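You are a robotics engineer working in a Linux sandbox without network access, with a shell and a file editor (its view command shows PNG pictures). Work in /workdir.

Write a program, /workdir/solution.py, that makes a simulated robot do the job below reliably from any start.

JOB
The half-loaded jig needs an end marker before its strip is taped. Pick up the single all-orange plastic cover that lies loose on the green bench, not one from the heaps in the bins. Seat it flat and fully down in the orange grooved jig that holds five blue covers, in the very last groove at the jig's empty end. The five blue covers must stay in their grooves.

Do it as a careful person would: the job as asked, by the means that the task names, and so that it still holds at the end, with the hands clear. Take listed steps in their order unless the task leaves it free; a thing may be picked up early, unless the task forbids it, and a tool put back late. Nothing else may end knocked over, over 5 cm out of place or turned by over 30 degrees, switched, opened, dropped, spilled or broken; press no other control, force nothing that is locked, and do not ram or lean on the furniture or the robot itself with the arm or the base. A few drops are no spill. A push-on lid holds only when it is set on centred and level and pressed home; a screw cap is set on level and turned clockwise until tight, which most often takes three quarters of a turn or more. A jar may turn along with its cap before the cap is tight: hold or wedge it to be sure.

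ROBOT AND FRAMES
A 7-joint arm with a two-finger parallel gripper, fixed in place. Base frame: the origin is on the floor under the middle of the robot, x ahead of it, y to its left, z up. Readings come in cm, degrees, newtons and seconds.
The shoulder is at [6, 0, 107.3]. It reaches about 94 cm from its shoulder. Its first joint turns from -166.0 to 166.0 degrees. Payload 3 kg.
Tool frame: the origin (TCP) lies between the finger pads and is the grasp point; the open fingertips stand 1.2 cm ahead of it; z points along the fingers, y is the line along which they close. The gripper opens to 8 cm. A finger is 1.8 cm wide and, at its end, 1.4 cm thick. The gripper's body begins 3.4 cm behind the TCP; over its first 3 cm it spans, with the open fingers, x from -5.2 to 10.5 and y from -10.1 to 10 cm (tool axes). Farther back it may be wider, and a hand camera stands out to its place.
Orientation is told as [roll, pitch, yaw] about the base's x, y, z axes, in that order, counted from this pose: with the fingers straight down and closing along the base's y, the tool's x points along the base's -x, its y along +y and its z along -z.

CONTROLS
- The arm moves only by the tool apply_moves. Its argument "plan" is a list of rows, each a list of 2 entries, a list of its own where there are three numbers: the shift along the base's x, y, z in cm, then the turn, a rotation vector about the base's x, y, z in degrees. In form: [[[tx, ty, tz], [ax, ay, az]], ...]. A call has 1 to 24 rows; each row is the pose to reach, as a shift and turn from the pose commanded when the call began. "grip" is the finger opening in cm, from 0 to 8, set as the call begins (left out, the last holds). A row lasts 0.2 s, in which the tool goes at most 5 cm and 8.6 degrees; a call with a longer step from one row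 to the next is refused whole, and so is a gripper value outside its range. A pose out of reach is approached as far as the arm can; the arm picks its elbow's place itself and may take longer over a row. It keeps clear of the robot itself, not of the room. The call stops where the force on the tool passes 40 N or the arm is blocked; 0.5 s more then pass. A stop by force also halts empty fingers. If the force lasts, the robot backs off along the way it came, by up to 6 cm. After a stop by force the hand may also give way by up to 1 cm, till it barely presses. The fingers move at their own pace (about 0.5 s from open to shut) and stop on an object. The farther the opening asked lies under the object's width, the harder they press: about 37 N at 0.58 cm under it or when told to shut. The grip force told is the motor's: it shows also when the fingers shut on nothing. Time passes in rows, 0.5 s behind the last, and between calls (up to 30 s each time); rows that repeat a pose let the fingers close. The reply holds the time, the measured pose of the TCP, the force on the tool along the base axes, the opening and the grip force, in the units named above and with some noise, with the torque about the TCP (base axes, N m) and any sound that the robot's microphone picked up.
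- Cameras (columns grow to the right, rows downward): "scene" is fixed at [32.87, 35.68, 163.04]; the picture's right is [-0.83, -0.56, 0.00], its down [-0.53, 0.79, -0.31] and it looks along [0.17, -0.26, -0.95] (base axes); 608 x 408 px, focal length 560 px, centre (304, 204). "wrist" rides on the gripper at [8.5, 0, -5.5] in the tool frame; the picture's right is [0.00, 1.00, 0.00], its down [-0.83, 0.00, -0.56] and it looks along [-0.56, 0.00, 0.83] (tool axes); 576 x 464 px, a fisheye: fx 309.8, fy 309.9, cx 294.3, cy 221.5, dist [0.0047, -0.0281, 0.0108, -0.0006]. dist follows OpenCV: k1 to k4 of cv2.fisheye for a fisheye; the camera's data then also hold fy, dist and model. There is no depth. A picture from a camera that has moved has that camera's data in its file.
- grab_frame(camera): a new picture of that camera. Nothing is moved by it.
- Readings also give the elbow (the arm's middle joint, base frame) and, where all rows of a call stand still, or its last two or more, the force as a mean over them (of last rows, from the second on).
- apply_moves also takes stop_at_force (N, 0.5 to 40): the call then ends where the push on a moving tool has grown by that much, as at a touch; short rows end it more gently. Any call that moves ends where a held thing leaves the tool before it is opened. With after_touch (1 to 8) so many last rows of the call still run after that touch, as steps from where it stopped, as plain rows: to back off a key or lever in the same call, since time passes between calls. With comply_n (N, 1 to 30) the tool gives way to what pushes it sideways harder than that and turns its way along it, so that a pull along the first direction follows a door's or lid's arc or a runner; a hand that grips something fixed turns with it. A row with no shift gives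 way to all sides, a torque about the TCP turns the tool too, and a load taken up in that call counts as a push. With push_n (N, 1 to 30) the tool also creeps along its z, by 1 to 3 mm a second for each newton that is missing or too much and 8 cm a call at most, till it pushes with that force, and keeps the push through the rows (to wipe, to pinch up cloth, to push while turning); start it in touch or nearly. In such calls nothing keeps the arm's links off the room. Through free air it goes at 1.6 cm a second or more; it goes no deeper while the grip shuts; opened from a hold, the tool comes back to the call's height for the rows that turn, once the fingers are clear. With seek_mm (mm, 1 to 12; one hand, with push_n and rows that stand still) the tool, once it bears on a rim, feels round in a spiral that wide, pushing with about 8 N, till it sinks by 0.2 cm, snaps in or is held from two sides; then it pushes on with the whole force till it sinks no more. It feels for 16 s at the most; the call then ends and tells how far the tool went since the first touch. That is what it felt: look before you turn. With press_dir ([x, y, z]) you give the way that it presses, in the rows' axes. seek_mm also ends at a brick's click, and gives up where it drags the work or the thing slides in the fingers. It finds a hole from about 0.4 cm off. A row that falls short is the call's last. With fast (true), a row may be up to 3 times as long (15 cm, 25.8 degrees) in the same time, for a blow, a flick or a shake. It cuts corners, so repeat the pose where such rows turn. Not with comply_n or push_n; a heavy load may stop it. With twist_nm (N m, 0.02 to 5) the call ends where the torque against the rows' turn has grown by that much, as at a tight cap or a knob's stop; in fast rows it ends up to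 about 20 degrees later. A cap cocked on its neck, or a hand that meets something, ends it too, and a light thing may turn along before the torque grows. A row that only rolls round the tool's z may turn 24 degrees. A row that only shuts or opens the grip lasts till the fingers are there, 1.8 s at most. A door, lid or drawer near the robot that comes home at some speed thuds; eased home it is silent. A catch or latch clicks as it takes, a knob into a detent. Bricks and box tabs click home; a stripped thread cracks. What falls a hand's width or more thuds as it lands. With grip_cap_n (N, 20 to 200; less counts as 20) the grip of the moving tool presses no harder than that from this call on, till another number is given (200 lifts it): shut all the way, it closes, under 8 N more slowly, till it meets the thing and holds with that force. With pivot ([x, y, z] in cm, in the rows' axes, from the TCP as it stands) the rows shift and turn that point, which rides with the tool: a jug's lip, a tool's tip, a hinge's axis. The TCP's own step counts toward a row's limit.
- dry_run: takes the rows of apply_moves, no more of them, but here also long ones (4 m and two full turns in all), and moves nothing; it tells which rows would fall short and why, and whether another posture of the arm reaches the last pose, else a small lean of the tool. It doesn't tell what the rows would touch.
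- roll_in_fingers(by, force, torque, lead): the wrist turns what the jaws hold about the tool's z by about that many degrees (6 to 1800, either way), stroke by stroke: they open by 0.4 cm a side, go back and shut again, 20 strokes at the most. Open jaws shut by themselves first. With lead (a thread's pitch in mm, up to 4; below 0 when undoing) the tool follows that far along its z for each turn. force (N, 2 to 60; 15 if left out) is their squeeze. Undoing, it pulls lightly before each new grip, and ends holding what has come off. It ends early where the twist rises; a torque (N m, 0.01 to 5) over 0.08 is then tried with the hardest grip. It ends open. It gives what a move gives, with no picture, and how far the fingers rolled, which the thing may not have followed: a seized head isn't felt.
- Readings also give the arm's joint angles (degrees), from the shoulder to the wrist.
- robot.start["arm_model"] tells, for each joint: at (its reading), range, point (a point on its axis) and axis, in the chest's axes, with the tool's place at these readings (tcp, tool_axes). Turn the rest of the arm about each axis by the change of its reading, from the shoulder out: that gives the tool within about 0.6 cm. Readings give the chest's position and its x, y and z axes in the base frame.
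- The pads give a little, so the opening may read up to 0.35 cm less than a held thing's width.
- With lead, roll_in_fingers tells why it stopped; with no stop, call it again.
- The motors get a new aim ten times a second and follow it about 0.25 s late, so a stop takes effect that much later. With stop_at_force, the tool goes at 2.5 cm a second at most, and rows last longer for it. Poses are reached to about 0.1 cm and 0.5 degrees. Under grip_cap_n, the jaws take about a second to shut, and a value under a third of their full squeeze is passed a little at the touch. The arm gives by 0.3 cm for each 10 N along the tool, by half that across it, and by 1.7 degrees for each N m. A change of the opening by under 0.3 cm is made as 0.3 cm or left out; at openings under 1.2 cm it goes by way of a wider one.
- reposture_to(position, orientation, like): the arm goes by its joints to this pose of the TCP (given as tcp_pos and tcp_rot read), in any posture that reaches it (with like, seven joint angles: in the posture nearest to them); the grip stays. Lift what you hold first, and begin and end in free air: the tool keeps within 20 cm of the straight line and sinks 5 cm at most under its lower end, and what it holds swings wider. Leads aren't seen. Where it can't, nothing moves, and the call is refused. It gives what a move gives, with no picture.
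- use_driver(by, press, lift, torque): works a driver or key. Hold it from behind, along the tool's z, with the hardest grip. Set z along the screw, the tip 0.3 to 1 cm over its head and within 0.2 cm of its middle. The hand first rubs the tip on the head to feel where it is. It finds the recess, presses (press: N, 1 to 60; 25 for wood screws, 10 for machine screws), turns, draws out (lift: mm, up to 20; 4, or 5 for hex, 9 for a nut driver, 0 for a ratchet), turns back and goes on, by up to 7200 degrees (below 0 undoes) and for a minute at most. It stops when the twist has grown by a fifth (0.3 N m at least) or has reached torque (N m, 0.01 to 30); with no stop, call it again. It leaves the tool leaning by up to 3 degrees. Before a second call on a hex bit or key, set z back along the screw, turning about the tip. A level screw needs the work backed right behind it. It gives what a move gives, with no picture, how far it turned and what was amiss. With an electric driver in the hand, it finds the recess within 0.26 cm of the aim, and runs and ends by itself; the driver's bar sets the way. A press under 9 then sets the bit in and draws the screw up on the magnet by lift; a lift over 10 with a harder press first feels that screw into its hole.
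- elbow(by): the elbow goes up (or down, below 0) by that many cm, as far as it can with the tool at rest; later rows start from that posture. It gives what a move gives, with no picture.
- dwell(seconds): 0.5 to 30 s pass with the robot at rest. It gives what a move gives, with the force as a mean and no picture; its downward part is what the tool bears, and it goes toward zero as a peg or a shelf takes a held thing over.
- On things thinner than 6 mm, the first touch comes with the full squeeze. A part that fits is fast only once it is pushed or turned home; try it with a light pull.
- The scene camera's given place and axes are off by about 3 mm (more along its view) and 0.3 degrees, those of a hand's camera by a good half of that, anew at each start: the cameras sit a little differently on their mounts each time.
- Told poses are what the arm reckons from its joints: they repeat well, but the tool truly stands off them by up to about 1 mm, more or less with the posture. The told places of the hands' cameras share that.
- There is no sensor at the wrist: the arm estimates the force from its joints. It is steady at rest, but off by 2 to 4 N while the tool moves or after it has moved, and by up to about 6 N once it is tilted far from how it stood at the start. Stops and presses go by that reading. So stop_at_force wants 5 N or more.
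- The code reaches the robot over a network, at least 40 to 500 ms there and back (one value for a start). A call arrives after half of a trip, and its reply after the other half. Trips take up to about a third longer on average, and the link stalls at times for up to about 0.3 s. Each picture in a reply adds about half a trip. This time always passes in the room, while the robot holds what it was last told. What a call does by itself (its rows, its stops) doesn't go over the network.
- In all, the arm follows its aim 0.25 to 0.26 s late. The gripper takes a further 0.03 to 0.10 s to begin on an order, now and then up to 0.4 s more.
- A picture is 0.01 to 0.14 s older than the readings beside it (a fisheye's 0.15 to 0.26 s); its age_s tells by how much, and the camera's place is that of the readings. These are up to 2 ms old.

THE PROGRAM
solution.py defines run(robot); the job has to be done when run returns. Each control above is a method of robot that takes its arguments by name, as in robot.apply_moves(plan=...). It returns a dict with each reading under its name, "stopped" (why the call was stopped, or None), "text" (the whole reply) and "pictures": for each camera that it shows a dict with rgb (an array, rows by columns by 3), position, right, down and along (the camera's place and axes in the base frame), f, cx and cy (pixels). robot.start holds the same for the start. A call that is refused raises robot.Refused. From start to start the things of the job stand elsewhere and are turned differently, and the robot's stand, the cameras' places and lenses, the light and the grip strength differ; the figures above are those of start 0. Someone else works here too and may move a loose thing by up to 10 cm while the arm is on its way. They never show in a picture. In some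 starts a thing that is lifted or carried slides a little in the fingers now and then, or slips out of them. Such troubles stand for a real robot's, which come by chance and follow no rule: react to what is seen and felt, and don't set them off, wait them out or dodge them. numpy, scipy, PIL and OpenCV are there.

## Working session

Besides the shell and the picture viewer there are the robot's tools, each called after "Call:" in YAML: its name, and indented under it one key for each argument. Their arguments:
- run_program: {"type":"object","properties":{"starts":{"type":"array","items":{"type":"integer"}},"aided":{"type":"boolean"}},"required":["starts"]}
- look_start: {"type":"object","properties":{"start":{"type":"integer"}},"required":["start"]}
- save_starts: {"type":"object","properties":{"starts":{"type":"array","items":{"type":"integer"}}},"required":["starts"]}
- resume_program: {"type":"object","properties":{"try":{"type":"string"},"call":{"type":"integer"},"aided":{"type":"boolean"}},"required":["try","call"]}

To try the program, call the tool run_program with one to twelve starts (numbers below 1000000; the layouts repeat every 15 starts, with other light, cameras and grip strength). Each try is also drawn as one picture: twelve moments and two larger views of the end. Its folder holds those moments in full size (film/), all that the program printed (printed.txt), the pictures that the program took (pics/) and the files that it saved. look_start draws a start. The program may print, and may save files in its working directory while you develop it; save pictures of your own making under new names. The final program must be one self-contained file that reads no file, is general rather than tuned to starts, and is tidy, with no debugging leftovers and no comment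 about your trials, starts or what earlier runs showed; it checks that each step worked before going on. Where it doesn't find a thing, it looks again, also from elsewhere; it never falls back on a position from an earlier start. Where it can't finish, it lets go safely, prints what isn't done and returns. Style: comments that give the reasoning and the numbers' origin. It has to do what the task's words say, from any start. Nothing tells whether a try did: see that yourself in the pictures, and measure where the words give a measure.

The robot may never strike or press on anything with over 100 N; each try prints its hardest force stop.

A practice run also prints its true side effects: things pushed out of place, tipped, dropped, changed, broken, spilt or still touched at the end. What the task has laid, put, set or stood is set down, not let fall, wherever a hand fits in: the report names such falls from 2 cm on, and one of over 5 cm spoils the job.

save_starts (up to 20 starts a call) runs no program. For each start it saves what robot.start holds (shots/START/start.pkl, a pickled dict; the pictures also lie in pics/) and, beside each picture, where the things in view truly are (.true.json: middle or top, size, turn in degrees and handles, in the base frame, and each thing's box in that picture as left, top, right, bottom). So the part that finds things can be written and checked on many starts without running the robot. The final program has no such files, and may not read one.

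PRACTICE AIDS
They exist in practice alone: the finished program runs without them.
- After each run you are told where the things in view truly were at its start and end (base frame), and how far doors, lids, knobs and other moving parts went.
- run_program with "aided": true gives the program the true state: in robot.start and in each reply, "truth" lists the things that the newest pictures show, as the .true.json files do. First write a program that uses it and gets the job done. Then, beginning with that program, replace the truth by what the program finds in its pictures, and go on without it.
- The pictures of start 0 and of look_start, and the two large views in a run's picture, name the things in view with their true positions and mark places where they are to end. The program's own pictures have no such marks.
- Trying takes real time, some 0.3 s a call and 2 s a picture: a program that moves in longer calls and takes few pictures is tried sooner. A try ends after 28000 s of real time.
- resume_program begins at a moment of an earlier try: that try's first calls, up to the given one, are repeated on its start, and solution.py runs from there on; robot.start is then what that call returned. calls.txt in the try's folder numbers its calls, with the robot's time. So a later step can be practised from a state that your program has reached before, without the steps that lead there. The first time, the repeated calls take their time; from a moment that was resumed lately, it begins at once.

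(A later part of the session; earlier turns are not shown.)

```bash
cd /workdir; cat dev/e11.py; cat dev/p.py; cat dev/show.sh; bash dev/show.sh runs/029_start9/log.txt | sed -n 1,400p | awk 'length<260' | grep -n "" | sed -n 60,190p | cut -c1-200
```

```text
def run(robot):
    global FLIP,FLIP_OFF
    R=Spy(robot);job=Job(R);H=job.hand;rng=np.random.default_rng(1)
    job.find_jig();home=job.jig.world([18.5,5.0])[:2]
    def truth():
        job.travel(home+0*heading(0),HOVER_H+4,job.jig_yaw(home),grip=8.0);H.look()
        if not R.fresh: job.survey(home)
        return R.truth['filmless']
    def grab():
        for _ in range(4):
            try: job.find_cover()
            except Unfinished: raise SystemExit
            room,yaw=job.best_grip(job.cover,job.site.on_jig(job.cover))
            if room<0 and job.make_room(): job.let_go();continue
            job.tumbled=True
            if job.pick_from_jig(yaw) if job.site.on_jig(job.cover) else job.pick_from_bench(yaw): return
            job.let_go()
        raise SystemExit
    def quick(c):
        xy=np.array(c['centre'][:2]);y=job.jig.yaw+wrap(c['yaw']+90-job.jig.yaw,180)
        if np.linalg.norm(xy-home)>5: return grab()
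        job.travel(xy,HOVER_H,y,grip=7.6);H.to_height(job.level(.5));H.feel_down(job.level(-.5));H.grip(0)
        if not job.holds(): job.let_go();grab()
    c=R.truth['filmless'];grab();todo=list(VAR)
    for _ in range(4*len(VAR)):
        if not todo: break
        if c['tilt']>90:
            FLIP,FLIP_OFF=todo[0][:2],todo[0][2];todo.pop(0);seen=job.face_down
            job.turn_over();at=H.position[:2].copy();y=H.yaw;c=truth()
            log('RES',FLIP,FLIP_OFF,'keel seen',seen,'->',c['tilt'],Pose(*at,0,y).local(c['centre']).round(1),R.fresh)
        else:
            job.carry(home,job.jig_yaw(home));h=rng.uniform(2,4.5);H.move(job.at(home,h),pitch=rng.uniform(30,55));H.grip(8);c=truth();log('DROP',round(h,1),c['tilt'])
        grab() if c['tilt']>90 else quick(c)
    job.let_go()
VAR=[(-30,60,0.1),(-30,60,0.1),(-30,60,-0.1),(-30,60,0.3),(-25,65,0.1),(-25,65,0.1),(-30,55,0.1),(-30,50,0.1)]
#!/bin/bash
sed -E -e 's/np.float64//g' -e 's/([0-9]+\.[0-9]{2})[0-9]+(e-[0-9]+)?/\1/g' -e 's/ \{\}//; s/ +\[\]$//' -e "s/'stop_at_force'/saf/; s/stopped in row/row/; s/the force on the tool changed by as much/touch/" "$@"
60:  [48] t=76 [23.45, 60.31, 78.22] [0.2, -0.1, 138.8] F [0.5, 1.2, -0.1] w 0.0 21.3 row 7: the held thing left the tool; the commande
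61:  [49] t=78 [-3.47, 60.83, 80.06] [-2.6, 52.0, 135.7] F [7.9, 0.8, 10.3] w 0.0 21.4
62:  [50] t=81 [-3.46, 60.84, 80.08] [-2.7, 52.0, 135.6] F [0.2, 1.5, 3.5] w 8.0 0.0 {'grip': 8}
63:  [51] t=82 [-3.72, 60.61, 88.28] [-0.2, 53.8, 138.9] F [0.1, 0.9, 1.5] w 8.0 0.1
64:  [52] t=85 [-3.69, 60.6, 92.28] [0.1, 0.1, 145.6] F [2.4, 1.1, -1.5] w 8.0 0.0 {'grip': 8.0}
65:  [53] look wrist T(old) [30.0, 57.1, 76.2] y77 t0 z[76.0, 76.5] rel(10.7,-19.9)
66:  [54] t=87 [-3.63, 60.62, 102.29] [0.0, 0.0, 145.5] F [1.7, -1.0, -1.2] w 8.0 0.0 {'grip': 8.0}
67:  [55] look wrist T [27.2, 58.2, 76.2] y65 t0 z[76.0, 76.5] rel(10.4,-16.9)
68:  [56] look scene T [27.2, 58.2, 76.2] y65 t0 z[76.0, 76.5] rel(10.4,-16.9)
69:DROP 2.4 0
70:  [57] t=91 [29.86, 56.93, 102.22] [0.1, -0.1, 145.5] F [2.1, 3.2, -1.8] w 8.0 0.1 {'grip': 8.0}
71:  [58] look wrist T [27.2, 58.2, 76.2] y65 t0 z[76.0, 76.5] rel(10.4,-16.9)
72:  [59] look scene T [27.2, 58.2, 76.2] y65 t0 z[76.0, 76.5] rel(10.4,-16.9)
73:  [60] t=94 [27.06, 58.08, 88.26] [0.2, -0.1, 155.5] F [2.6, 2.0, -1.9] w 7.6 0.1 {'grip': 7.6}
74:  [61] look wrist T [27.2, 58.2, 76.2] y65 t0 z[76.0, 76.5] rel(10.4,-16.9)
75:   cover Pose(x=(27.05), y=(58.06), z=(76.41), yaw=(65.17), slope=(-1.11))
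76:  [62] t=95 [27.06, 58.08, 88.27] [0.2, -0.1, 155.5] F [2.6, 2.1, -1.9] w 7.6 0.0
77:  [63] t=99 [27.1, 58.04, 81.57] [0.2, -0.1, 155.4] F [3.1, 0.8, 0.2] w 7.6 0.0 {saf: 8.0}
78:  [64] look wrist T [27.2, 58.2, 76.2] y65 t0 z[76.0, 76.5] rel(10.4,-16.9)
79:   cover Pose(x=(27.03), y=(58.10), z=(76.44), yaw=(65.31), slope=(-8.04))
80:  [65] t=101 [27.07, 58.13, 81.56] [0.2, -0.1, 155.5] F [2.7, 0.5, -1.9] w 7.6 0.1
81:  [66] t=103 [27.06, 58.1, 78.13] [0.2, -0.1, 155.4] F [3.8, 1.5, -1.9] w 7.6 0.1 {saf: 8.0}
82:  [67] look wrist T [27.2, 58.2, 76.2] y65 t0 z[76.0, 76.5] rel(10.4,-16.9)
83:   cover Pose(x=(27.00), y=(58.12), z=(76.41), yaw=(65.14), slope=(-4.27))
84:  [68] t=105 [27.05, 58.1, 78.14] [0.2, -0.1, 155.5] F [3.8, 1.5, -1.8] w 7.6 0.1
85:  [69] t=109 [27.05, 58.16, 77.23] [0.2, -0.1, 155.5] F [4.1, 1.0, -2.1] w 7.6 0.1 {saf: 6.0}
86:  [70] t=111 [27.05, 58.17, 77.22] [0.1, -0.1, 155.5] F [1.7, 2.2, -0.4] w 7.6 0.1 {saf: 6.0} row 7: touch a
87:  [71] look wrist T [27.2, 58.2, 76.2] y65 t0 z[76.0, 76.5] rel(10.4,-16.9)
88:   cover Pose(x=(26.98), y=(58.13), z=(76.37), yaw=(65.12), slope=(-9.73))
89:  [72] t=113 [27.02, 58.13, 77.21] [0.1, -0.1, 155.0] F [3.6, 1.0, -0.5] w 6.04 41.1 {'grip': 0.0}
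90:   ROUTE [1.0, 1.0, 1.0, 1.0, 1.0, 1.0, 1.0, 1.0, 1.0, 1.0, 1.0, 1.0, 1.0, 1.0, 1.0, 1.0, 1.0, 1.0, 1.0, 1.0, 1.0, 1.0, 1.0, 1.0]
91:  [73] t=115 [27.01, 58.11, 78.23] [0.1, -0.1, 155.0] F [1.3, 0.7, -1.3] w 6.04 41.3
92:  [74] t=118 [11.76, 65.4, 78.19] [0.0, 0.0, 85.3] F [1.1, 0.3, -0.1] w 6.04 41.1
93:  [75] t=122 [-3.71, 60.61, 78.21] [-0.3, 0.0, 144.9] F [2.4, -0.4, 0.6] w 6.04 41.0
94:  [76] t=124 [-3.71, 60.6, 80.02] [-0.4, 40.6, 145.0] F [1.3, 0.4, 0.3] w 6.04 40.4
95:  [77] t=126 [-3.68, 60.63, 80.01] [-0.3, 40.6, 145.0] F [0.5, -0.8, -0.1] w 8.0 0.2 {'grip': 8}
96:  [78] t=127 [-3.65, 60.61, 88.25] [-0.4, 40.5, 145.0] F [1.7, 0.0, 0.4] w 8.0 0.0
97:  [79] t=129 [-3.66, 60.62, 92.17] [-0.2, 0.2, 145.4] F [1.5, 0.5, 0.0] w 8.0 0.1 {'grip': 8.0}
98:  [80] look wrist T [-3.0, 60.2, 76.2] y56 t0 z[76.0, 76.5] rel(-2.1,10.7)
99:DROP 2.8 0
100:  [81] t=131 [-3.01, 60.19, 88.23] [-0.2, 0.2, 145.4] F [3.0, 0.8, -1.4] w 7.6 0.1 {'grip': 7.6}
101:  [82] t=133 [-2.98, 60.22, 77.73] [-0.1, 0.2, 145.4] F [0.6, 0.4, -0.7] w 7.6 0.1
102:  [83] t=137 [-2.93, 60.21, 77.25] [-0.1, 0.2, 145.4] F [2.1, 0.8, -1.7] w 7.6 0.0 {saf: 6.0} row 15: touch
103:  [84] t=138 [-2.96, 60.19, 77.24] [-0.1, 0.2, 145.4] F [2.6, -0.2, -2.0] w 6.04 40.7 {'grip': 0}
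104:   ROUTE [1.0, 1.0, 1.0]
105:  [85] t=140 [-2.96, 60.18, 78.19] [-0.1, 0.2, 145.5] F [2.9, 0.9, -1.7] w 6.04 40.6
106:  [86] t=142 [-3.61, 60.62, 78.17] [0.3, -0.1, 145.9] F [1.7, -0.8, -2.3] w 6.04 41.4
107:  [87] t=144 [-3.72, 60.61, 81.31] [0.1, 40.1, 145.8] F [1.2, 2.3, -0.5] w 6.04 40.9
108:  [88] t=146 [-3.65, 60.63, 81.32] [0.1, 40.1, 145.8] F [0.7, 2.4, 0.1] w 8.0 0.1 {'grip': 8}
109:  [89] t=147 [-3.68, 60.6, 88.2] [0.1, 40.0, 145.8] F [1.7, 1.7, 1.2] w 8.0 0.0
110:  [90] t=149 [-3.68, 60.63, 92.2] [-0.1, 0.0, 145.7] F [4.2, 0.8, -2.4] w 8.0 0.1 {'grip': 8.0}
111:  [91] look wrist T [-3.0, 60.1, 76.2] y56 t0 z[76.0, 76.5] rel(-2.1,10.6)
112:DROP 4.1 0
113:  [92] t=151 [-3.0, 60.08, 88.21] [-0.1, 0.0, 146.3] F [2.3, 1.4, -2.1] w 7.6 0.2 {'grip': 7.6}
114:  [93] t=153 [-2.96, 60.09, 77.69] [-0.1, 0.0, 146.3] F [2.0, -0.2, 0.0] w 7.6 0.0
115:  [94] t=156 [-2.95, 60.15, 77.25] [-0.1, 0.0, 146.3] F [3.2, 1.5, 0.7] w 7.6 0.1 {saf: 6.0} row 14: touch
116:  [95] t=158 [-3.01, 60.13, 77.22] [-0.1, 0.0, 146.3] F [2.3, 1.5, -2.6] w 6.04 40.6 {'grip': 0}
117:   ROUTE [1.0, 1.0, 1.0]
118:  [96] t=160 [-3.01, 60.09, 78.21] [-0.1, 0.0, 146.3] F [1.6, -0.1, -1.3] w 6.04 41.4
119:  [97] t=162 [-3.7, 60.59, 78.18] [0.0, 0.0, 145.8] F [1.4, 1.1, -0.3] w 6.04 41.2
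120:  [98] t=163 [-3.66, 60.59, 79.39] [0.1, 14.9, 145.5] F [2.1, 1.0, -0.3] w 0.0 30.7 row 3: the held thing left the tool; the commande
121:  [99] t=165 [-3.65, 60.6, 79.41] [0.1, 14.9, 145.5] F [2.2, 0.8, -0.3] w 8.0 0.2 {'grip': 8}
122:  [100] t=167 [-3.66, 60.55, 88.23] [0.1, 14.9, 145.5] F [0.9, -0.6, -0.7] w 8.0 0.1
123:  [101] t=168 [-3.71, 60.61, 92.19] [0.0, 0.0, 145.6] F [2.3, 0.6, -1.0] w 8.0 0.1 {'grip': 8.0}
124:  [102] look wrist T [-5.4, 60.9, 76.2] y17 t0 z[76.0, 76.5] rel(-2.6,13.1)
125:DROP 3.4 0
126:  [103] t=171 [-5.41, 60.87, 88.23] [0.0, 0.1, 106.9] F [3.1, 1.0, -2.4] w 7.6 0.1 {'grip': 7.6}
127:  [104] t=172 [-5.35, 60.91, 77.72] [0.1, 0.1, 106.9] F [0.7, 0.7, -0.5] w 7.6 0.0
128:  [105] t=176 [-5.36, 60.89, 77.24] [0.0, 0.1, 106.9] F [3.3, 0.5, -1.1] w 7.6 0.1 {saf: 6.0} row 13: touch
129:  [106] t=178 [-5.36, 60.89, 77.24] [0.0, 0.1, 106.9] F [3.3, -0.3, -1.0] w 6.04 41.0 {'grip': 0}
130:   ROUTE [1.0, 1.0, 1.0, 1.0, 1.0, 1.0, 1.0]
131:  [107] t=179 [-5.37, 60.9, 78.21] [0.0, 0.1, 106.9] F [2.8, 1.7, -1.6] w 6.04 41.4
132:  [108] t=182 [-3.64, 60.85, 78.74] [-0.3, -0.2, 145.1] F [4.2, 0.6, 5.7] w 0.43 41.1 row 8: the held thing left the tool; the commande
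133:  [109] t=184 [-3.74, 60.49, 80.7] [0.2, 43.4, 145.1] F [1.6, 2.0, 0.7] w 0.43 41.6
134:  [110] t=186 [-3.78, 60.48, 80.69] [-0.2, 43.7, 144.8] F [1.1, -0.4, 1.2] w 8.0 0.1 {'grip': 8}
135:  [111] t=188 [-3.75, 60.44, 87.86] [-0.2, 43.7, 144.8] F [0.1, 0.9, 1.7] w 8.0 0.1
136:  [112] t=190 [-3.75, 60.44, 91.83] [0.0, 0.2, 145.3] F [3.3, 1.6, -0.6] w 8.0 0.0 {'grip': 8.0}
137:  [113] look wrist T [-6.3, 61.3, 76.2] y-33 t0 z[76.0, 76.5] rel(-2.6,14.1)
138:DROP 3.9 0
139:  [114] t=194 [-6.46, 61.15, 87.82] [0.2, 0.1, 56.7] F [2.2, 1.3, -2.1] w 7.6 0.1 {'grip': 7.6}
140:  [115] t=195 [-6.32, 61.14, 77.28] [0.2, 0.2, 56.8] F [1.7, 1.0, -1.1] w 7.6 0.1
141:  [116] t=198 [-6.34, 61.13, 77.23] [0.0, 0.1, 56.7] F [1.7, 0.9, -1.2] w 7.6 0.1 {saf: 6.0} row 8: touch a
142:  [117] t=199 [-6.34, 61.15, 77.23] [-0.1, 0.1, 56.7] F [-0.4, 0.0, 0.7] w 6.04 40.7 {'grip': 0}
143:   ROUTE [1.0, 1.0, 1.0, 1.0, 1.0, 1.0, 1.0, 1.0, 1.0, 1.0, 1.0, 1.0, 1.0]
144:  [118] t=201 [-6.44, 61.14, 78.22] [-0.1, 0.0, 56.7] F [2.2, 1.5, -1.0] w 6.04 40.6
145:  [119] t=204 [-5.18, 55.54, 78.22] [0.0, -0.3, 108.9] F [2.7, 0.8, -0.5] w 0.0 29.4 row 9: the held thing left the tool; the commande
146:  [120] t=206 [-3.66, 60.54, 80.04] [0.2, 49.8, 109.2] F [0.1, 0.4, 1.1] w 0.0 30.0
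147:  [121] t=208 [-3.66, 60.55, 80.05] [0.2, 49.8, 109.2] F [0.0, 0.4, 1.1] w 8.0 0.0 {'grip': 8}
148:  [122] t=210 [-3.68, 60.62, 88.22] [0.2, 49.8, 109.1] F [1.4, 2.2, 2.0] w 8.0 0.1
149:  [123] t=212 [-3.65, 60.64, 92.28] [0.0, 0.1, 145.6] F [1.6, 1.7, -1.9] w 8.0 0.1 {'grip': 8.0}
150:  [124] look wrist T [-5.7, 58.0, 76.2] y-2 t0 z[76.0, 76.5] rel(-5.3,12.0)
151:DROP 2.8 0
152:  [125] t=215 [-5.69, 58.01, 88.19] [0.1, 0.0, 87.8] F [1.8, 1.4, -0.7] w 7.6 0.1 {'grip': 7.6}
153:  [126] t=217 [-5.75, 57.96, 77.72] [0.1, 0.0, 87.9] F [3.4, 1.7, -1.1] w 7.6 0.0
154:  [127] t=220 [-5.7, 57.94, 77.25] [0.0, 0.0, 87.9] F [3.2, 0.5, 0.6] w 7.6 0.0 {saf: 6.0} row 13: touch
155:  [128] t=222 [-5.69, 57.94, 77.25] [0.0, 0.0, 87.9] F [3.0, 0.9, -0.1] w 6.04 40.8 {'grip': 0}
156:   ROUTE [1.0, 1.0, 1.0, 1.0, 1.0, 1.0, 1.0, 1.0, 1.0]
157:  [129] t=224 [-5.72, 57.95, 78.19] [0.0, 0.0, 87.9] F [2.8, 1.5, -2.2] w 6.04 41.4
158:  [130] t=227 [-3.67, 60.61, 78.18] [0.0, 0.0, 145.7] F [1.4, 1.7, -0.9] w 6.04 41.2
159:  [131] t=229 [-3.72, 60.62, 79.97] [-0.2, 41.4, 145.3] F [3.4, 2.4, 0.6] w 6.04 41.0
160:  [132] t=231 [-3.72, 60.62, 79.97] [-0.2, 41.4, 145.4] F [3.4, 2.4, 0.7] w 8.0 0.1 {'grip': 8}
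161:  [133] t=233 [-3.75, 60.6, 88.17] [-0.2, 41.3, 145.4] F [1.5, 0.1, 1.1] w 8.0 0.1
162:  [134] t=235 [-3.72, 60.64, 92.16] [0.1, 0.1, 145.8] F [1.6, -0.1, -1.2] w 8.0 0.1 {'grip': 8.0}
163:  [135] look wrist T [-3.1, 60.2, 76.2] y57 t0 z[76.0, 76.5] rel(-2.1,10.8)
164:DROP 2.8 0
165:  [136] t=237 [-3.1, 60.19, 88.2] [-0.1, -0.1, 146.9] F [3.4, 0.5, -1.8] w 7.6 0.1 {'grip': 7.6}
166:  [137] t=238 [-3.08, 60.22, 77.71] [-0.1, -0.1, 146.9] F [2.3, 0.4, -0.5] w 7.6 0.1
167:  [138] t=242 [-3.06, 60.21, 77.23] [-0.1, -0.1, 146.9] F [0.7, 0.9, -0.9] w 7.6 0.1 {saf: 6.0} row 14: touch
168:  [139] t=244 [-3.06, 60.2, 77.23] [0.0, -0.1, 146.9] F [1.6, 1.1, -2.4] w 6.04 41.5 {'grip': 0}
169:   ROUTE [1.0, 1.0, 1.0]
170:  [140] t=246 [-3.11, 60.2, 78.2] [0.0, -0.1, 146.9] F [2.2, -1.2, -1.2] w 6.04 41.0
171:  [141] t=247 [-3.68, 60.61, 78.21] [0.0, -0.1, 145.9] F [2.2, 0.0, -2.4] w 6.04 41.0
172:  [142] t=250 [-3.75, 60.65, 79.53] [0.3, 40.2, 145.7] F [1.1, 0.2, 1.1] w 6.04 41.2
173:  [143] t=251 [-3.73, 60.65, 79.52] [0.3, 40.1, 145.7] F [1.1, 0.1, 1.1] w 8.0 0.1 {'grip': 8}
174:  [144] t=253 [-3.7, 60.64, 88.2] [0.3, 40.1, 145.7] F [2.2, 1.8, 0.5] w 8.0 0.1
175:  [145] t=255 [-3.65, 60.6, 92.2] [0.0, 0.2, 145.9] F [4.0, 1.1, -0.7] w 8.0 0.0 {'grip': 8.0}
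176:  [146] look wrist T [-1.8, 59.3, 76.2] y57 t180 z[76.0, 76.5] rel(-2.3,9.2)
177:DROP 2.3 180
178:  [147] t=258 [26.98, 58.11, 102.19] [0.1, 0.0, 145.6] F [1.1, 1.7, -1.9] w 8.0 0.1 {'grip': 8.0}
179:  [148] look wrist T [-1.8, 59.3, 76.2] y57 t180 z[76.0, 76.5] rel(-2.3,9.2)
180:  [149] look scene T [-1.8, 59.3, 76.2] y57 t180 z[76.0, 76.5] rel(-2.3,9.2)
181:  [150] t=262 [-1.76, 59.17, 102.2] [0.0, 0.1, 145.6] F [1.5, -0.9, -1.1] w 8.0 0.1 {'grip': 8.0}
182:  [151] look wrist T [-1.8, 59.3, 76.2] y57 t180 z[76.0, 76.5] rel(-2.3,9.2)
183:  [152] look scene T [-1.8, 59.3, 76.2] y57 t180 z[76.0, 76.5] rel(-2.3,9.2)
184:  [153] t=265 [-1.96, 59.16, 88.18] [0.0, 0.2, 147.3] F [2.0, -0.8, -1.1] w 7.6 0.1 {'grip': 7.6}
185:  [154] look wrist T [-1.8, 59.3, 76.2] y57 t180 z[76.0, 76.5] rel(-2.3,9.2)
186:   cover Pose(x=(-1.91), y=(59.18), z=(76.38), yaw=(56.50), slope=(-5.91))
187:  [155] t=267 [-1.97, 59.16, 88.2] [0.0, 0.2, 146.8] F [2.2, -1.3, -0.6] w 7.6 0.1
188:  [156] t=270 [-1.93, 59.14, 81.46] [0.0, 0.2, 146.8] F [1.8, 0.9, -1.8] w 7.6 0.1 {saf: 8.0}
189:  [157] look wrist T [-1.8, 59.3, 76.2] y57 t180 z[76.0, 76.5] rel(-2.3,9.2)
190:   cover Pose(x=(-1.93), y=(59.18), z=(76.36), yaw=(56.82), slope=(-1.59))
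```

```bash
cd /workdir; bash dev/show.sh runs/029_start9/log.txt | sed -n 1,62p | cut -c1-220; ls runs/029_start9 runs/029_start9/film | head -60
```

```text
  [1] look scene T [33.2, 57.5, 76.2] y100 t0 z[76.0, 76.5] rel(13.3,-20.1)
  [2] t=6 [12.01, 56.08, 102.21] [0.1, -0.1, 145.4] F [1.9, 0.5, -1.6] w 8.0 0.1 {'grip': 8.0}
  [3] look wrist T [33.2, 57.5, 76.2] y100 t0 z[76.0, 76.5] rel(13.3,-20.1)
  [4] look scene T [33.2, 57.5, 76.2] y100 t0 z[76.0, 76.5] rel(13.3,-20.1)
   jig Pose(x=(14.38), y=(54.25), z=(77.47), yaw=(145.50), slope=(-1.15))
  [5] t=9 [33.16, 57.53, 102.06] [0.1, -0.1, 145.4] F [0.4, 1.2, -0.5] w 8.0 0.1 {'grip': 8.0}
  [6] look wrist T [33.2, 57.5, 76.2] y100 t0 z[76.0, 76.5] rel(13.3,-20.1)
  [7] look scene T [33.2, 57.5, 76.2] y100 t0 z[76.0, 76.5] rel(13.3,-20.1)
  [8] t=12 [33.05, 57.38, 88.08] [0.1, -0.3, -170.8] F [2.6, 0.6, -0.8] w 7.6 0.0 {'grip': 7.6}
  [9] look wrist T [33.2, 57.5, 76.2] y100 t0 z[76.0, 76.5] rel(13.3,-20.1)
   cover Pose(x=(33.02), y=(57.30), z=(76.26), yaw=(99.63), slope=(-4.86))
  [10] t=14 [33.08, 57.29, 88.11] [0.1, -0.3, -170.3] F [2.3, 1.6, -0.2] w 7.6 0.1
  [11] t=17 [33.03, 57.32, 81.34] [0.1, -0.3, -170.3] F [4.4, 0.3, 0.0] w 7.6 0.0 {saf: 8.0}
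  [12] look wrist T [33.2, 57.5, 76.2] y100 t0 z[76.0, 76.5] rel(13.3,-20.1)
   cover Pose(x=(33.03), y=(57.28), z=(76.30), yaw=(99.74), slope=(-4.23))
  [13] t=19 [33.03, 57.32, 81.36] [0.1, -0.3, -170.3] F [4.4, 0.2, 0.0] w 7.6 0.1
  [14] t=22 [33.09, 57.22, 77.93] [0.1, -0.3, -170.3] F [2.2, 0.8, -1.7] w 7.6 0.0 {saf: 8.0}
  [15] look wrist T [33.2, 57.5, 76.2] y100 t0 z[76.0, 76.5] rel(13.3,-20.1)
   cover Pose(x=(33.01), y=(57.29), z=(76.33), yaw=(99.48), slope=(-3.31))
  [16] t=23 [33.08, 57.22, 77.94] [0.1, -0.3, -170.3] F [2.2, 0.8, -1.8] w 7.6 0.1
  [17] t=27 [33.06, 57.32, 77.23] [0.0, -0.2, -170.3] F [1.3, 1.6, 1.5] w 7.6 0.1 {saf: 6.0}
  [18] t=29 [33.05, 57.36, 77.23] [0.0, -0.1, -170.4] F [1.2, 1.6, -0.2] w 7.6 0.1 {saf: 6.0} row 5: touch a
  [19] look wrist T [33.2, 57.5, 76.2] y100 t0 z[76.0, 76.5] rel(13.3,-20.1)
   cover Pose(x=(33.06), y=(57.33), z=(76.39), yaw=(99.53), slope=(-5.28))
  [20] t=31 [33.04, 57.28, 77.23] [0.0, -0.1, -170.4] F [2.8, -0.7, -2.7] w 6.04 40.9 {'grip': 0.0}
   ROUTE [1.0, 1.0, 1.0, 1.0, 1.0, 1.0, 1.0, 1.0, 1.0, 1.0, 1.0, 1.0, 1.0, 1.3, 2.3, 2.3, 2.3, 2.3, 2.3, 2.3, 2.3, 2.3, 2.3, 2.3, 2.3, 2.3, 2.3, 2.3, 1.3, 1.0, 1.0, 1.0, 1.0, 1.0, 1.0, 1.0, 1.0, 1.0, 1.0, 1.0]
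  [21] t=33 [33.06, 57.28, 78.23] [0.0, -0.1, -170.4] F [1.3, -0.4, -0.5] w 6.04 40.7
  [22] t=35 [28.82, 57.86, 78.23] [-0.3, 0.1, 154.3] F [2.3, 0.1, -2.2] w 0.0 29.7 row 6: the held thing left the tool; the commande
  [23] t=38 [-3.48, 60.96, 81.36] [-6.3, 50.9, 147.8] F [9.0, -6.3, 21.0] w 0.0 30.8
  [24] t=40 [-3.5, 60.96, 81.41] [-6.1, 51.2, 148.0] F [7.1, -3.5, 19.6] w 7.97 0.1 {'grip': 8}
  [25] t=42 [-3.69, 60.58, 87.43] [6.3, 53.2, 154.4] F [0.3, 1.6, 1.5] w 7.97 0.2
  [26] t=44 [-3.71, 60.65, 92.18] [-0.2, 0.1, 145.8] F [4.2, -1.5, -2.8] w 7.97 0.0 {'grip': 8.0}
  [27] look wrist T(old) [33.2, 57.5, 76.2] y100 t0 z[76.0, 76.5] rel(13.3,-20.1)
  [28] t=46 [-3.67, 60.62, 102.17] [-0.2, 0.2, 145.8] F [2.4, 0.8, -1.6] w 7.97 0.1 {'grip': 8.0}
  [29] look wrist T(old) [33.2, 57.5, 76.2] y100 t0 z[76.0, 76.5] rel(13.3,-20.1)
  [30] look scene T [30.0, 57.1, 76.2] y77 t0 z[76.0, 76.5] rel(11.2,-17.7)
DROP 3.3 0
  [31] t=50 [33.07, 57.32, 102.19] [-0.1, 0.2, 145.8] F [3.9, -0.9, -2.0] w 7.97 0.0 {'grip': 8.0}
  [32] look wrist T [30.0, 57.1, 76.2] y77 t0 z[76.0, 76.5] rel(11.2,-17.7)
  [33] look scene T [30.0, 57.1, 76.2] y77 t0 z[76.0, 76.5] rel(11.2,-17.7)
  [34] t=53 [29.83, 56.92, 88.22] [0.1, 0.2, 166.6] F [1.5, 0.1, 1.5] w 7.6 0.1 {'grip': 7.6}
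  [35] look wrist T [30.0, 57.1, 76.2] y77 t0 z[76.0, 76.5] rel(11.2,-17.7)
   cover Pose(x=(29.83), y=(56.91), z=(76.41), yaw=(76.28), slope=(-8.07))
  [36] t=55 [29.84, 56.94, 88.17] [0.1, 0.2, 166.6] F [1.5, 0.1, -0.6] w 7.6 0.0
  [37] t=58 [29.81, 56.93, 81.48] [0.1, 0.2, 166.6] F [2.9, 0.6, -1.2] w 7.6 0.1 {saf: 8.0}
  [38] look wrist T [30.0, 57.1, 76.2] y77 t0 z[76.0, 76.5] rel(11.2,-17.7)
   cover Pose(x=(29.85), y=(56.88), z=(76.42), yaw=(76.53), slope=(-7.43))
  [39] t=60 [29.82, 56.92, 81.47] [0.1, 0.2, 166.6] F [2.8, 0.4, -1.1] w 7.6 0.1
  [40] t=62 [29.84, 56.88, 78.11] [0.1, 0.2, 166.5] F [3.1, 2.8, 0.5] w 7.6 0.0 {saf: 8.0}
  [41] look wrist T [30.0, 57.1, 76.2] y77 t0 z[76.0, 76.5] rel(11.2,-17.7)
   cover Pose(x=(29.81), y=(56.94), z=(76.40), yaw=(76.38), slope=(2.29))
  [42] t=64 [29.84, 57.01, 78.02] [0.1, 0.2, 166.6] F [2.7, 1.2, -1.0] w 7.6 0.1
  [43] t=68 [29.84, 56.96, 77.24] [0.0, 0.2, 166.6] F [2.1, -2.2, 0.7] w 7.6 0.0 {saf: 6.0}
  [44] t=70 [29.85, 57.0, 77.24] [0.0, 0.2, 166.6] F [1.5, -2.0, 0.3] w 7.6 0.1 {saf: 6.0} row 4: touch a
  [45] look wrist T [30.0, 57.1, 76.2] y77 t0 z[76.0, 76.5] rel(11.2,-17.7)
   cover Pose(x=(29.80), y=(56.94), z=(76.38), yaw=(76.56), slope=(-3.19))
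  [46] t=72 [29.85, 56.95, 77.24] [0.0, 0.2, 166.5] F [1.9, 1.3, -0.2] w 6.04 40.7 {'grip': 0.0}
   ROUTE [1.0, 1.0, 1.0, 1.0, 1.0, 1.0, 1.0, 1.0, 1.0, 1.0, 1.0, 1.0, 1.0, 1.0, 1.0, 1.0, 1.0, 1.0, 1.0, 1.0, 1.0, 1.0, 1.0, 1.0, 1.0, 1.0, 1.0]
  [47] t=74 [29.86, 56.94, 78.17] [0.0, 0.2, 166.6] F [1.2, -0.5, -0.3] w 6.04 40.8
  [48] t=76 [23.45, 60.31, 78.22] [0.2, -0.1, 138.8] F [0.5, 1.2, -0.1] w 0.0 21.3 row 7: the held thing left the tool; the commande
  [49] t=78 [-3.47, 60.83, 80.06] [-2.6, 52.0, 135.7] F [7.9, 0.8, 10.3] w 0.0 21.4
  [50] t=81 [-3.46, 60.84, 80.08] [-2.7, 52.0, 135.6] F [0.2, 1.5, 3.5] w 8.0 0.0 {'grip': 8}
runs/029_start9:
calls.txt
f001.pkl
f003.pkl
f004.pkl
f006.pkl
f007.pkl
f009.pkl
f012.pkl
f015.pkl
f019.pkl
f027.pkl
f029.pkl
f030.pkl
f032.pkl
f033.pkl
f035.pkl
f038.pkl
f041.pkl
f045.pkl
f053.pkl
f055.pkl
f056.pkl
f058.pkl
f059.pkl
f061.pkl
f064.pkl
f067.pkl
f071.pkl
f080.pkl
f091.pkl
f102.pkl
f113.pkl
f124.pkl
f135.pkl
f146.pkl
f148.pkl
f149.pkl
f151.pkl
f152.pkl
f154.pkl
f157.pkl
f160.pkl
f164.pkl
f180.pkl
f191.pkl
f193.pkl
f194.pkl
f196.pkl
f199.pkl
f202.pkl
f206.pkl
f223.pkl
f225.pkl
f226.pkl
f228.pkl
f231.pkl
f234.pkl
f238.pkl
f255.pkl
```

```bash
cd /workdir; cat dev/g2.py; ls runs/029_start9/film; ls runs/029_start9/pics | head -5
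```

```text
from m1 import *
import sys
ims=[]
for a in sys.argv[1:]:
    run,n=a.split(':');v,T=frame(run,int(n));im=v.rgb.clip(0,255).astype(np.uint8)[...,::-1].copy()
    im=cv2.resize(im,(576,464));cv2.putText(im,a,(5,20),0,.6,(0,255,255),2);ims.append(im)
while len(ims)%3: ims.append(ims[0]*0)
cv2.imwrite('o.png',np.vstack([np.hstack(ims[i:i+3]) for i in range(0,len(ims),3)]))
00_0s.png
01_35s.png
02_76s.png
03_118s.png
04_186s.png
05_263s.png
06_402s.png
07_473s.png
08_562s.png
09_661s.png
10_772s.png
11_897s.png
000_scene.json
000_scene.png
000_wrist.json
000_wrist.png
001_scene.json
```

```bash
cd /workdir/dev; python g2.py 029_start9:4 029_start9:30 029_start9:33 029_start9:56 029_start9:59 029_start9:149
```

```text
(no output)
```

View /workdir/dev/o.png

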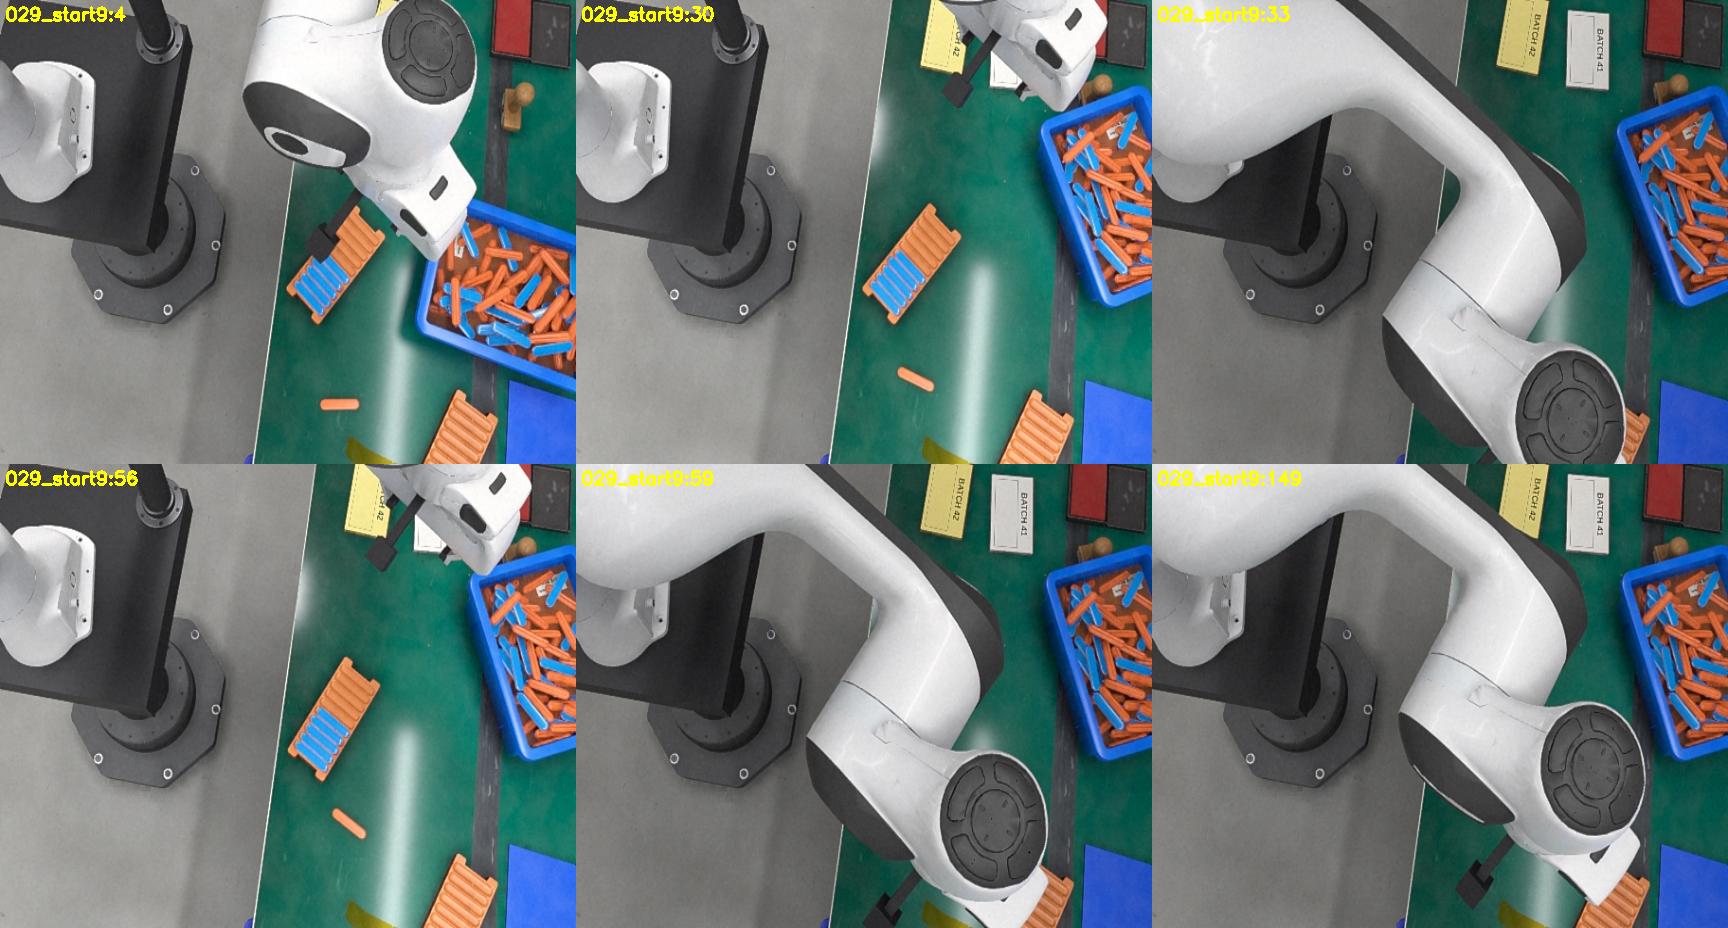

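```bash
cd /workdir; bash dev/show.sh runs/029_start19/log.txt | grep -n "\[7[0-9]\]\|\[8[0-9]\]\|\[9[0-2]\]\|TURN\|RES" | cut -c1-220 | head -50
```

```text
58:   TURN [17.19 12.89] 26.30
76:RES (-30, 60) 0.1 keel seen True -> 180 [-1.9 -0.1] True
85:  [70] look wrist T [41.1, 41.6, 76.2] y-139 t180 z[76.0, 76.5] rel(-11.9,9.3)
87:  [71] t=142 [40.93, 41.66, 81.49] [-0.3, 0.3, 130.5] F [0.1, 0.5, 1.5] w 7.61 0.0
88:  [72] t=144 [40.92, 41.63, 78.1] [-0.3, 0.3, 130.5] F [0.0, 0.4, 1.8] w 7.61 0.1 {saf: 8.0}
89:  [73] look wrist T [41.1, 41.6, 76.2] y-139 t180 z[76.0, 76.5] rel(-11.9,9.3)
91:  [74] t=146 [40.91, 41.63, 78.11] [-0.2, 0.3, 130.5] F [-0.1, 0.5, 1.8] w 7.61 0.1
92:  [75] t=150 [40.95, 41.65, 77.27] [-0.2, 0.3, 130.5] F [-0.6, 1.1, 2.5] w 7.58 0.1 {saf: 6.0}
93:  [76] t=153 [40.97, 41.65, 77.24] [0.0, 0.2, 130.5] F [-0.7, 0.4, 2.2] w 7.61 0.0 {saf: 6.0} row 6: touch a
94:  [77] look wrist T [41.1, 41.6, 76.2] y-139 t180 z[76.0, 76.5] rel(-11.9,9.3)
96:  [78] t=156 [40.96, 41.66, 77.24] [0.0, 0.2, 130.5] F [-0.7, 0.4, 1.9] w 6.05 36.0 {'grip': 0.0}
97:   TURN [16.82 12.93] 26.03
99:  [79] t=158 [40.98, 41.65, 78.17] [0.0, 0.2, 130.5] F [-1.1, 0.3, 0.8] w 6.05 36.0
100:  [80] t=160 [39.99, 42.65, 78.19] [0.0, 0.2, 127.0] F [-0.1, -0.5, 0.4] w 6.05 35.8
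101:  [81] t=164 [40.0, 42.66, 77.4] [0.0, 0.2, 127.0] F [-0.6, 1.1, 2.2] w 6.05 35.9 {saf: 6.0}
102:  [82] t=167 [40.03, 42.67, 77.23] [0.0, 0.0, 126.7] F [-0.9, 0.8, 2.5] w 6.05 35.9 {saf: 6.0} row 10: touch
103:  [83] t=168 [39.99, 42.66, 77.27] [0.0, 0.0, 126.7] F [-0.7, 0.6, 1.6] w 7.63 0.1 {'grip': 7.6} row 1: the force on the tool passed its limit at
104:  [84] t=170 [39.95, 42.7, 78.06] [0.1, -30.1, 126.7] F [-0.8, 0.1, 0.0] w 6.65 0.0
105:  [85] t=174 [39.98, 42.7, 77.47] [0.1, -30.1, 126.7] F [-0.6, -0.4, 2.1] w 6.65 0.1 {saf: 6.0} row 14: touch
106:  [86] t=176 [39.97, 42.71, 77.48] [0.1, -30.1, 126.7] F [-0.5, 0.2, 1.2] w 6.02 36.1 {'grip': 0.0}
107:  [87] t=178 [39.97, 42.72, 78.66] [0.1, -30.1, 126.7] F [-0.9, 0.5, -0.3] w 6.02 36.3
108:  [88] t=182 [39.99, 42.75, 78.71] [-0.5, 60.1, 126.4] F [-0.7, 0.4, 2.6] w 6.02 35.8
109:  [89] t=185 [40.02, 42.75, 78.26] [-0.4, 59.9, 126.6] F [-0.9, -0.9, 4.8] w 6.02 36.3 {saf: 6.0} row 12: touch
110:  [90] t=187 [39.96, 42.76, 78.24] [-0.3, 59.8, 126.6] F [-1.1, -0.1, 2.8] w 7.63 0.0 {'grip': 7.6}
111:  [91] t=189 [39.92, 42.76, 88.24] [0.0, 59.9, 126.4] F [-0.5, -1.0, 2.7] w 7.63 0.1
112:  [92] t=192 [39.96, 42.77, 88.22] [0.2, 0.1, 126.6] F [0.3, -0.3, 1.5] w 7.63 0.1
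115:RES (-30, 60) 0.1 keel seen True -> 0 [-0.4 -0. ] True
165:   TURN [17.41 12.95] 26.51
183:RES (-30, 60) -0.1 keel seen True -> 0 [-0.4 -0. ] True
233:   TURN [17.44 12.89] 26.49
248:RES (-30, 60) 0.3 keel seen True -> 180 [-1.6  1. ] True
269:   TURN [17.87 12.94] 26.86
287:RES (-25, 65) 0.1 keel seen True -> 180 [-2.1 -0.2] True
308:   TURN [17.43 12.84] 26.45
326:RES (-25, 65) 0.1 keel seen True -> 0 [-0.1 -0.1] True
376:   TURN [17.46 12.93] 26.54
395:RES (-30, 55) 0.1 keel seen True -> 180 [-1.9 -0. ] True
416:   TURN [17.03 12.98] 26.23
435:RES (-30, 50) 0.1 keel seen True -> 180 [-2.  -0.1] True
```

```bash
cd /workdir; grep -n "\[83\]" runs/029_start19/log.txt | cut -c1-700; grep -n "^8[23]\b\|^ *8[23][ .:]" runs/029_start19/calls.txt | cut -c1-400; cat dev/shim.py 2>/dev/null | head -60; grep -l "passed its limit" runs/*/log.txt
```

```text
103:  [83] t=168 [39.99, 42.66, 77.27] [0.0, 0.0, 126.7] F [-0.7, 0.6, 1.6] w 7.63 0.1 {'grip': 7.6} stopped in row 1: the force on the tool passed its limit at  []
82:82 166.6 s apply_moves
83:83 168.0 s apply_moves

# ---- dev shim
import builtins, pickle
_L=open('log.txt','w')
def log(*a): builtins.print(*a,file=_L,flush=True)
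class Spy:
    def __init__(s,r): s.r=r;s.start=r.start;s.Refused=r.Refused;s.n=0;s.truth={};s.note(r.start)
    def note(s,r):
        for t in r.get('truth',[]) or []:
            if t['name']!='plastic cover': s.truth[t['name'].split()[0]+(t['name'][-1] if 'jig number' in t['name'] else '')]=t
        s.fresh=any(t['name'].startswith('filmless') for t in r.get('truth',[]) or [])
    def tr(s):
        c=s.truth.get('filmless');g=s.truth.get('tenth')
        if not c or not g: return ''
        G=Pose(*g['top'],g['yaw']);l=G.local(c['centre'])
        return 'T%s %s y%d t%d z%s rel(%.1f,%.1f)'%('' if s.fresh else '(old)',c['centre'],c['yaw'],c['tilt'],c['foot_top_z'],*l)
    def __getattr__(s,n):
        f=getattr(s.r,n)
        def call(**k):
            r=f(**k);s.n+=1
            if n=='grab_frame':
                s.note(r);pickle.dump(r,open('f%03d.pkl'%s.n,'wb'));log('  [%d] look'%s.n,k['camera'],s.tr())
            elif 'tcp_pos' in r:
                log('  [%d] t=%.0f'%(s.n,r['clock']),r['tcp_pos'],r['tcp_rot'],'F',r['contact_force'],'w',r['width'],r['gripper_force'],{a:b for a,b in k.items() if a!='plan'},(r['stopped'] or '')[:60],[l for l in r['text'].split('\n') if 'sound' in l or 'heard' in l])
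            return r
        return call
runs/009_start1/log.txt
runs/014_start0/log.txt
runs/016_start21/log.txt
runs/016_start26/log.txt
runs/016_start27/log.txt
runs/016_start5/log.txt
runs/017_start0/log.txt
runs/029_start19/log.txt
```

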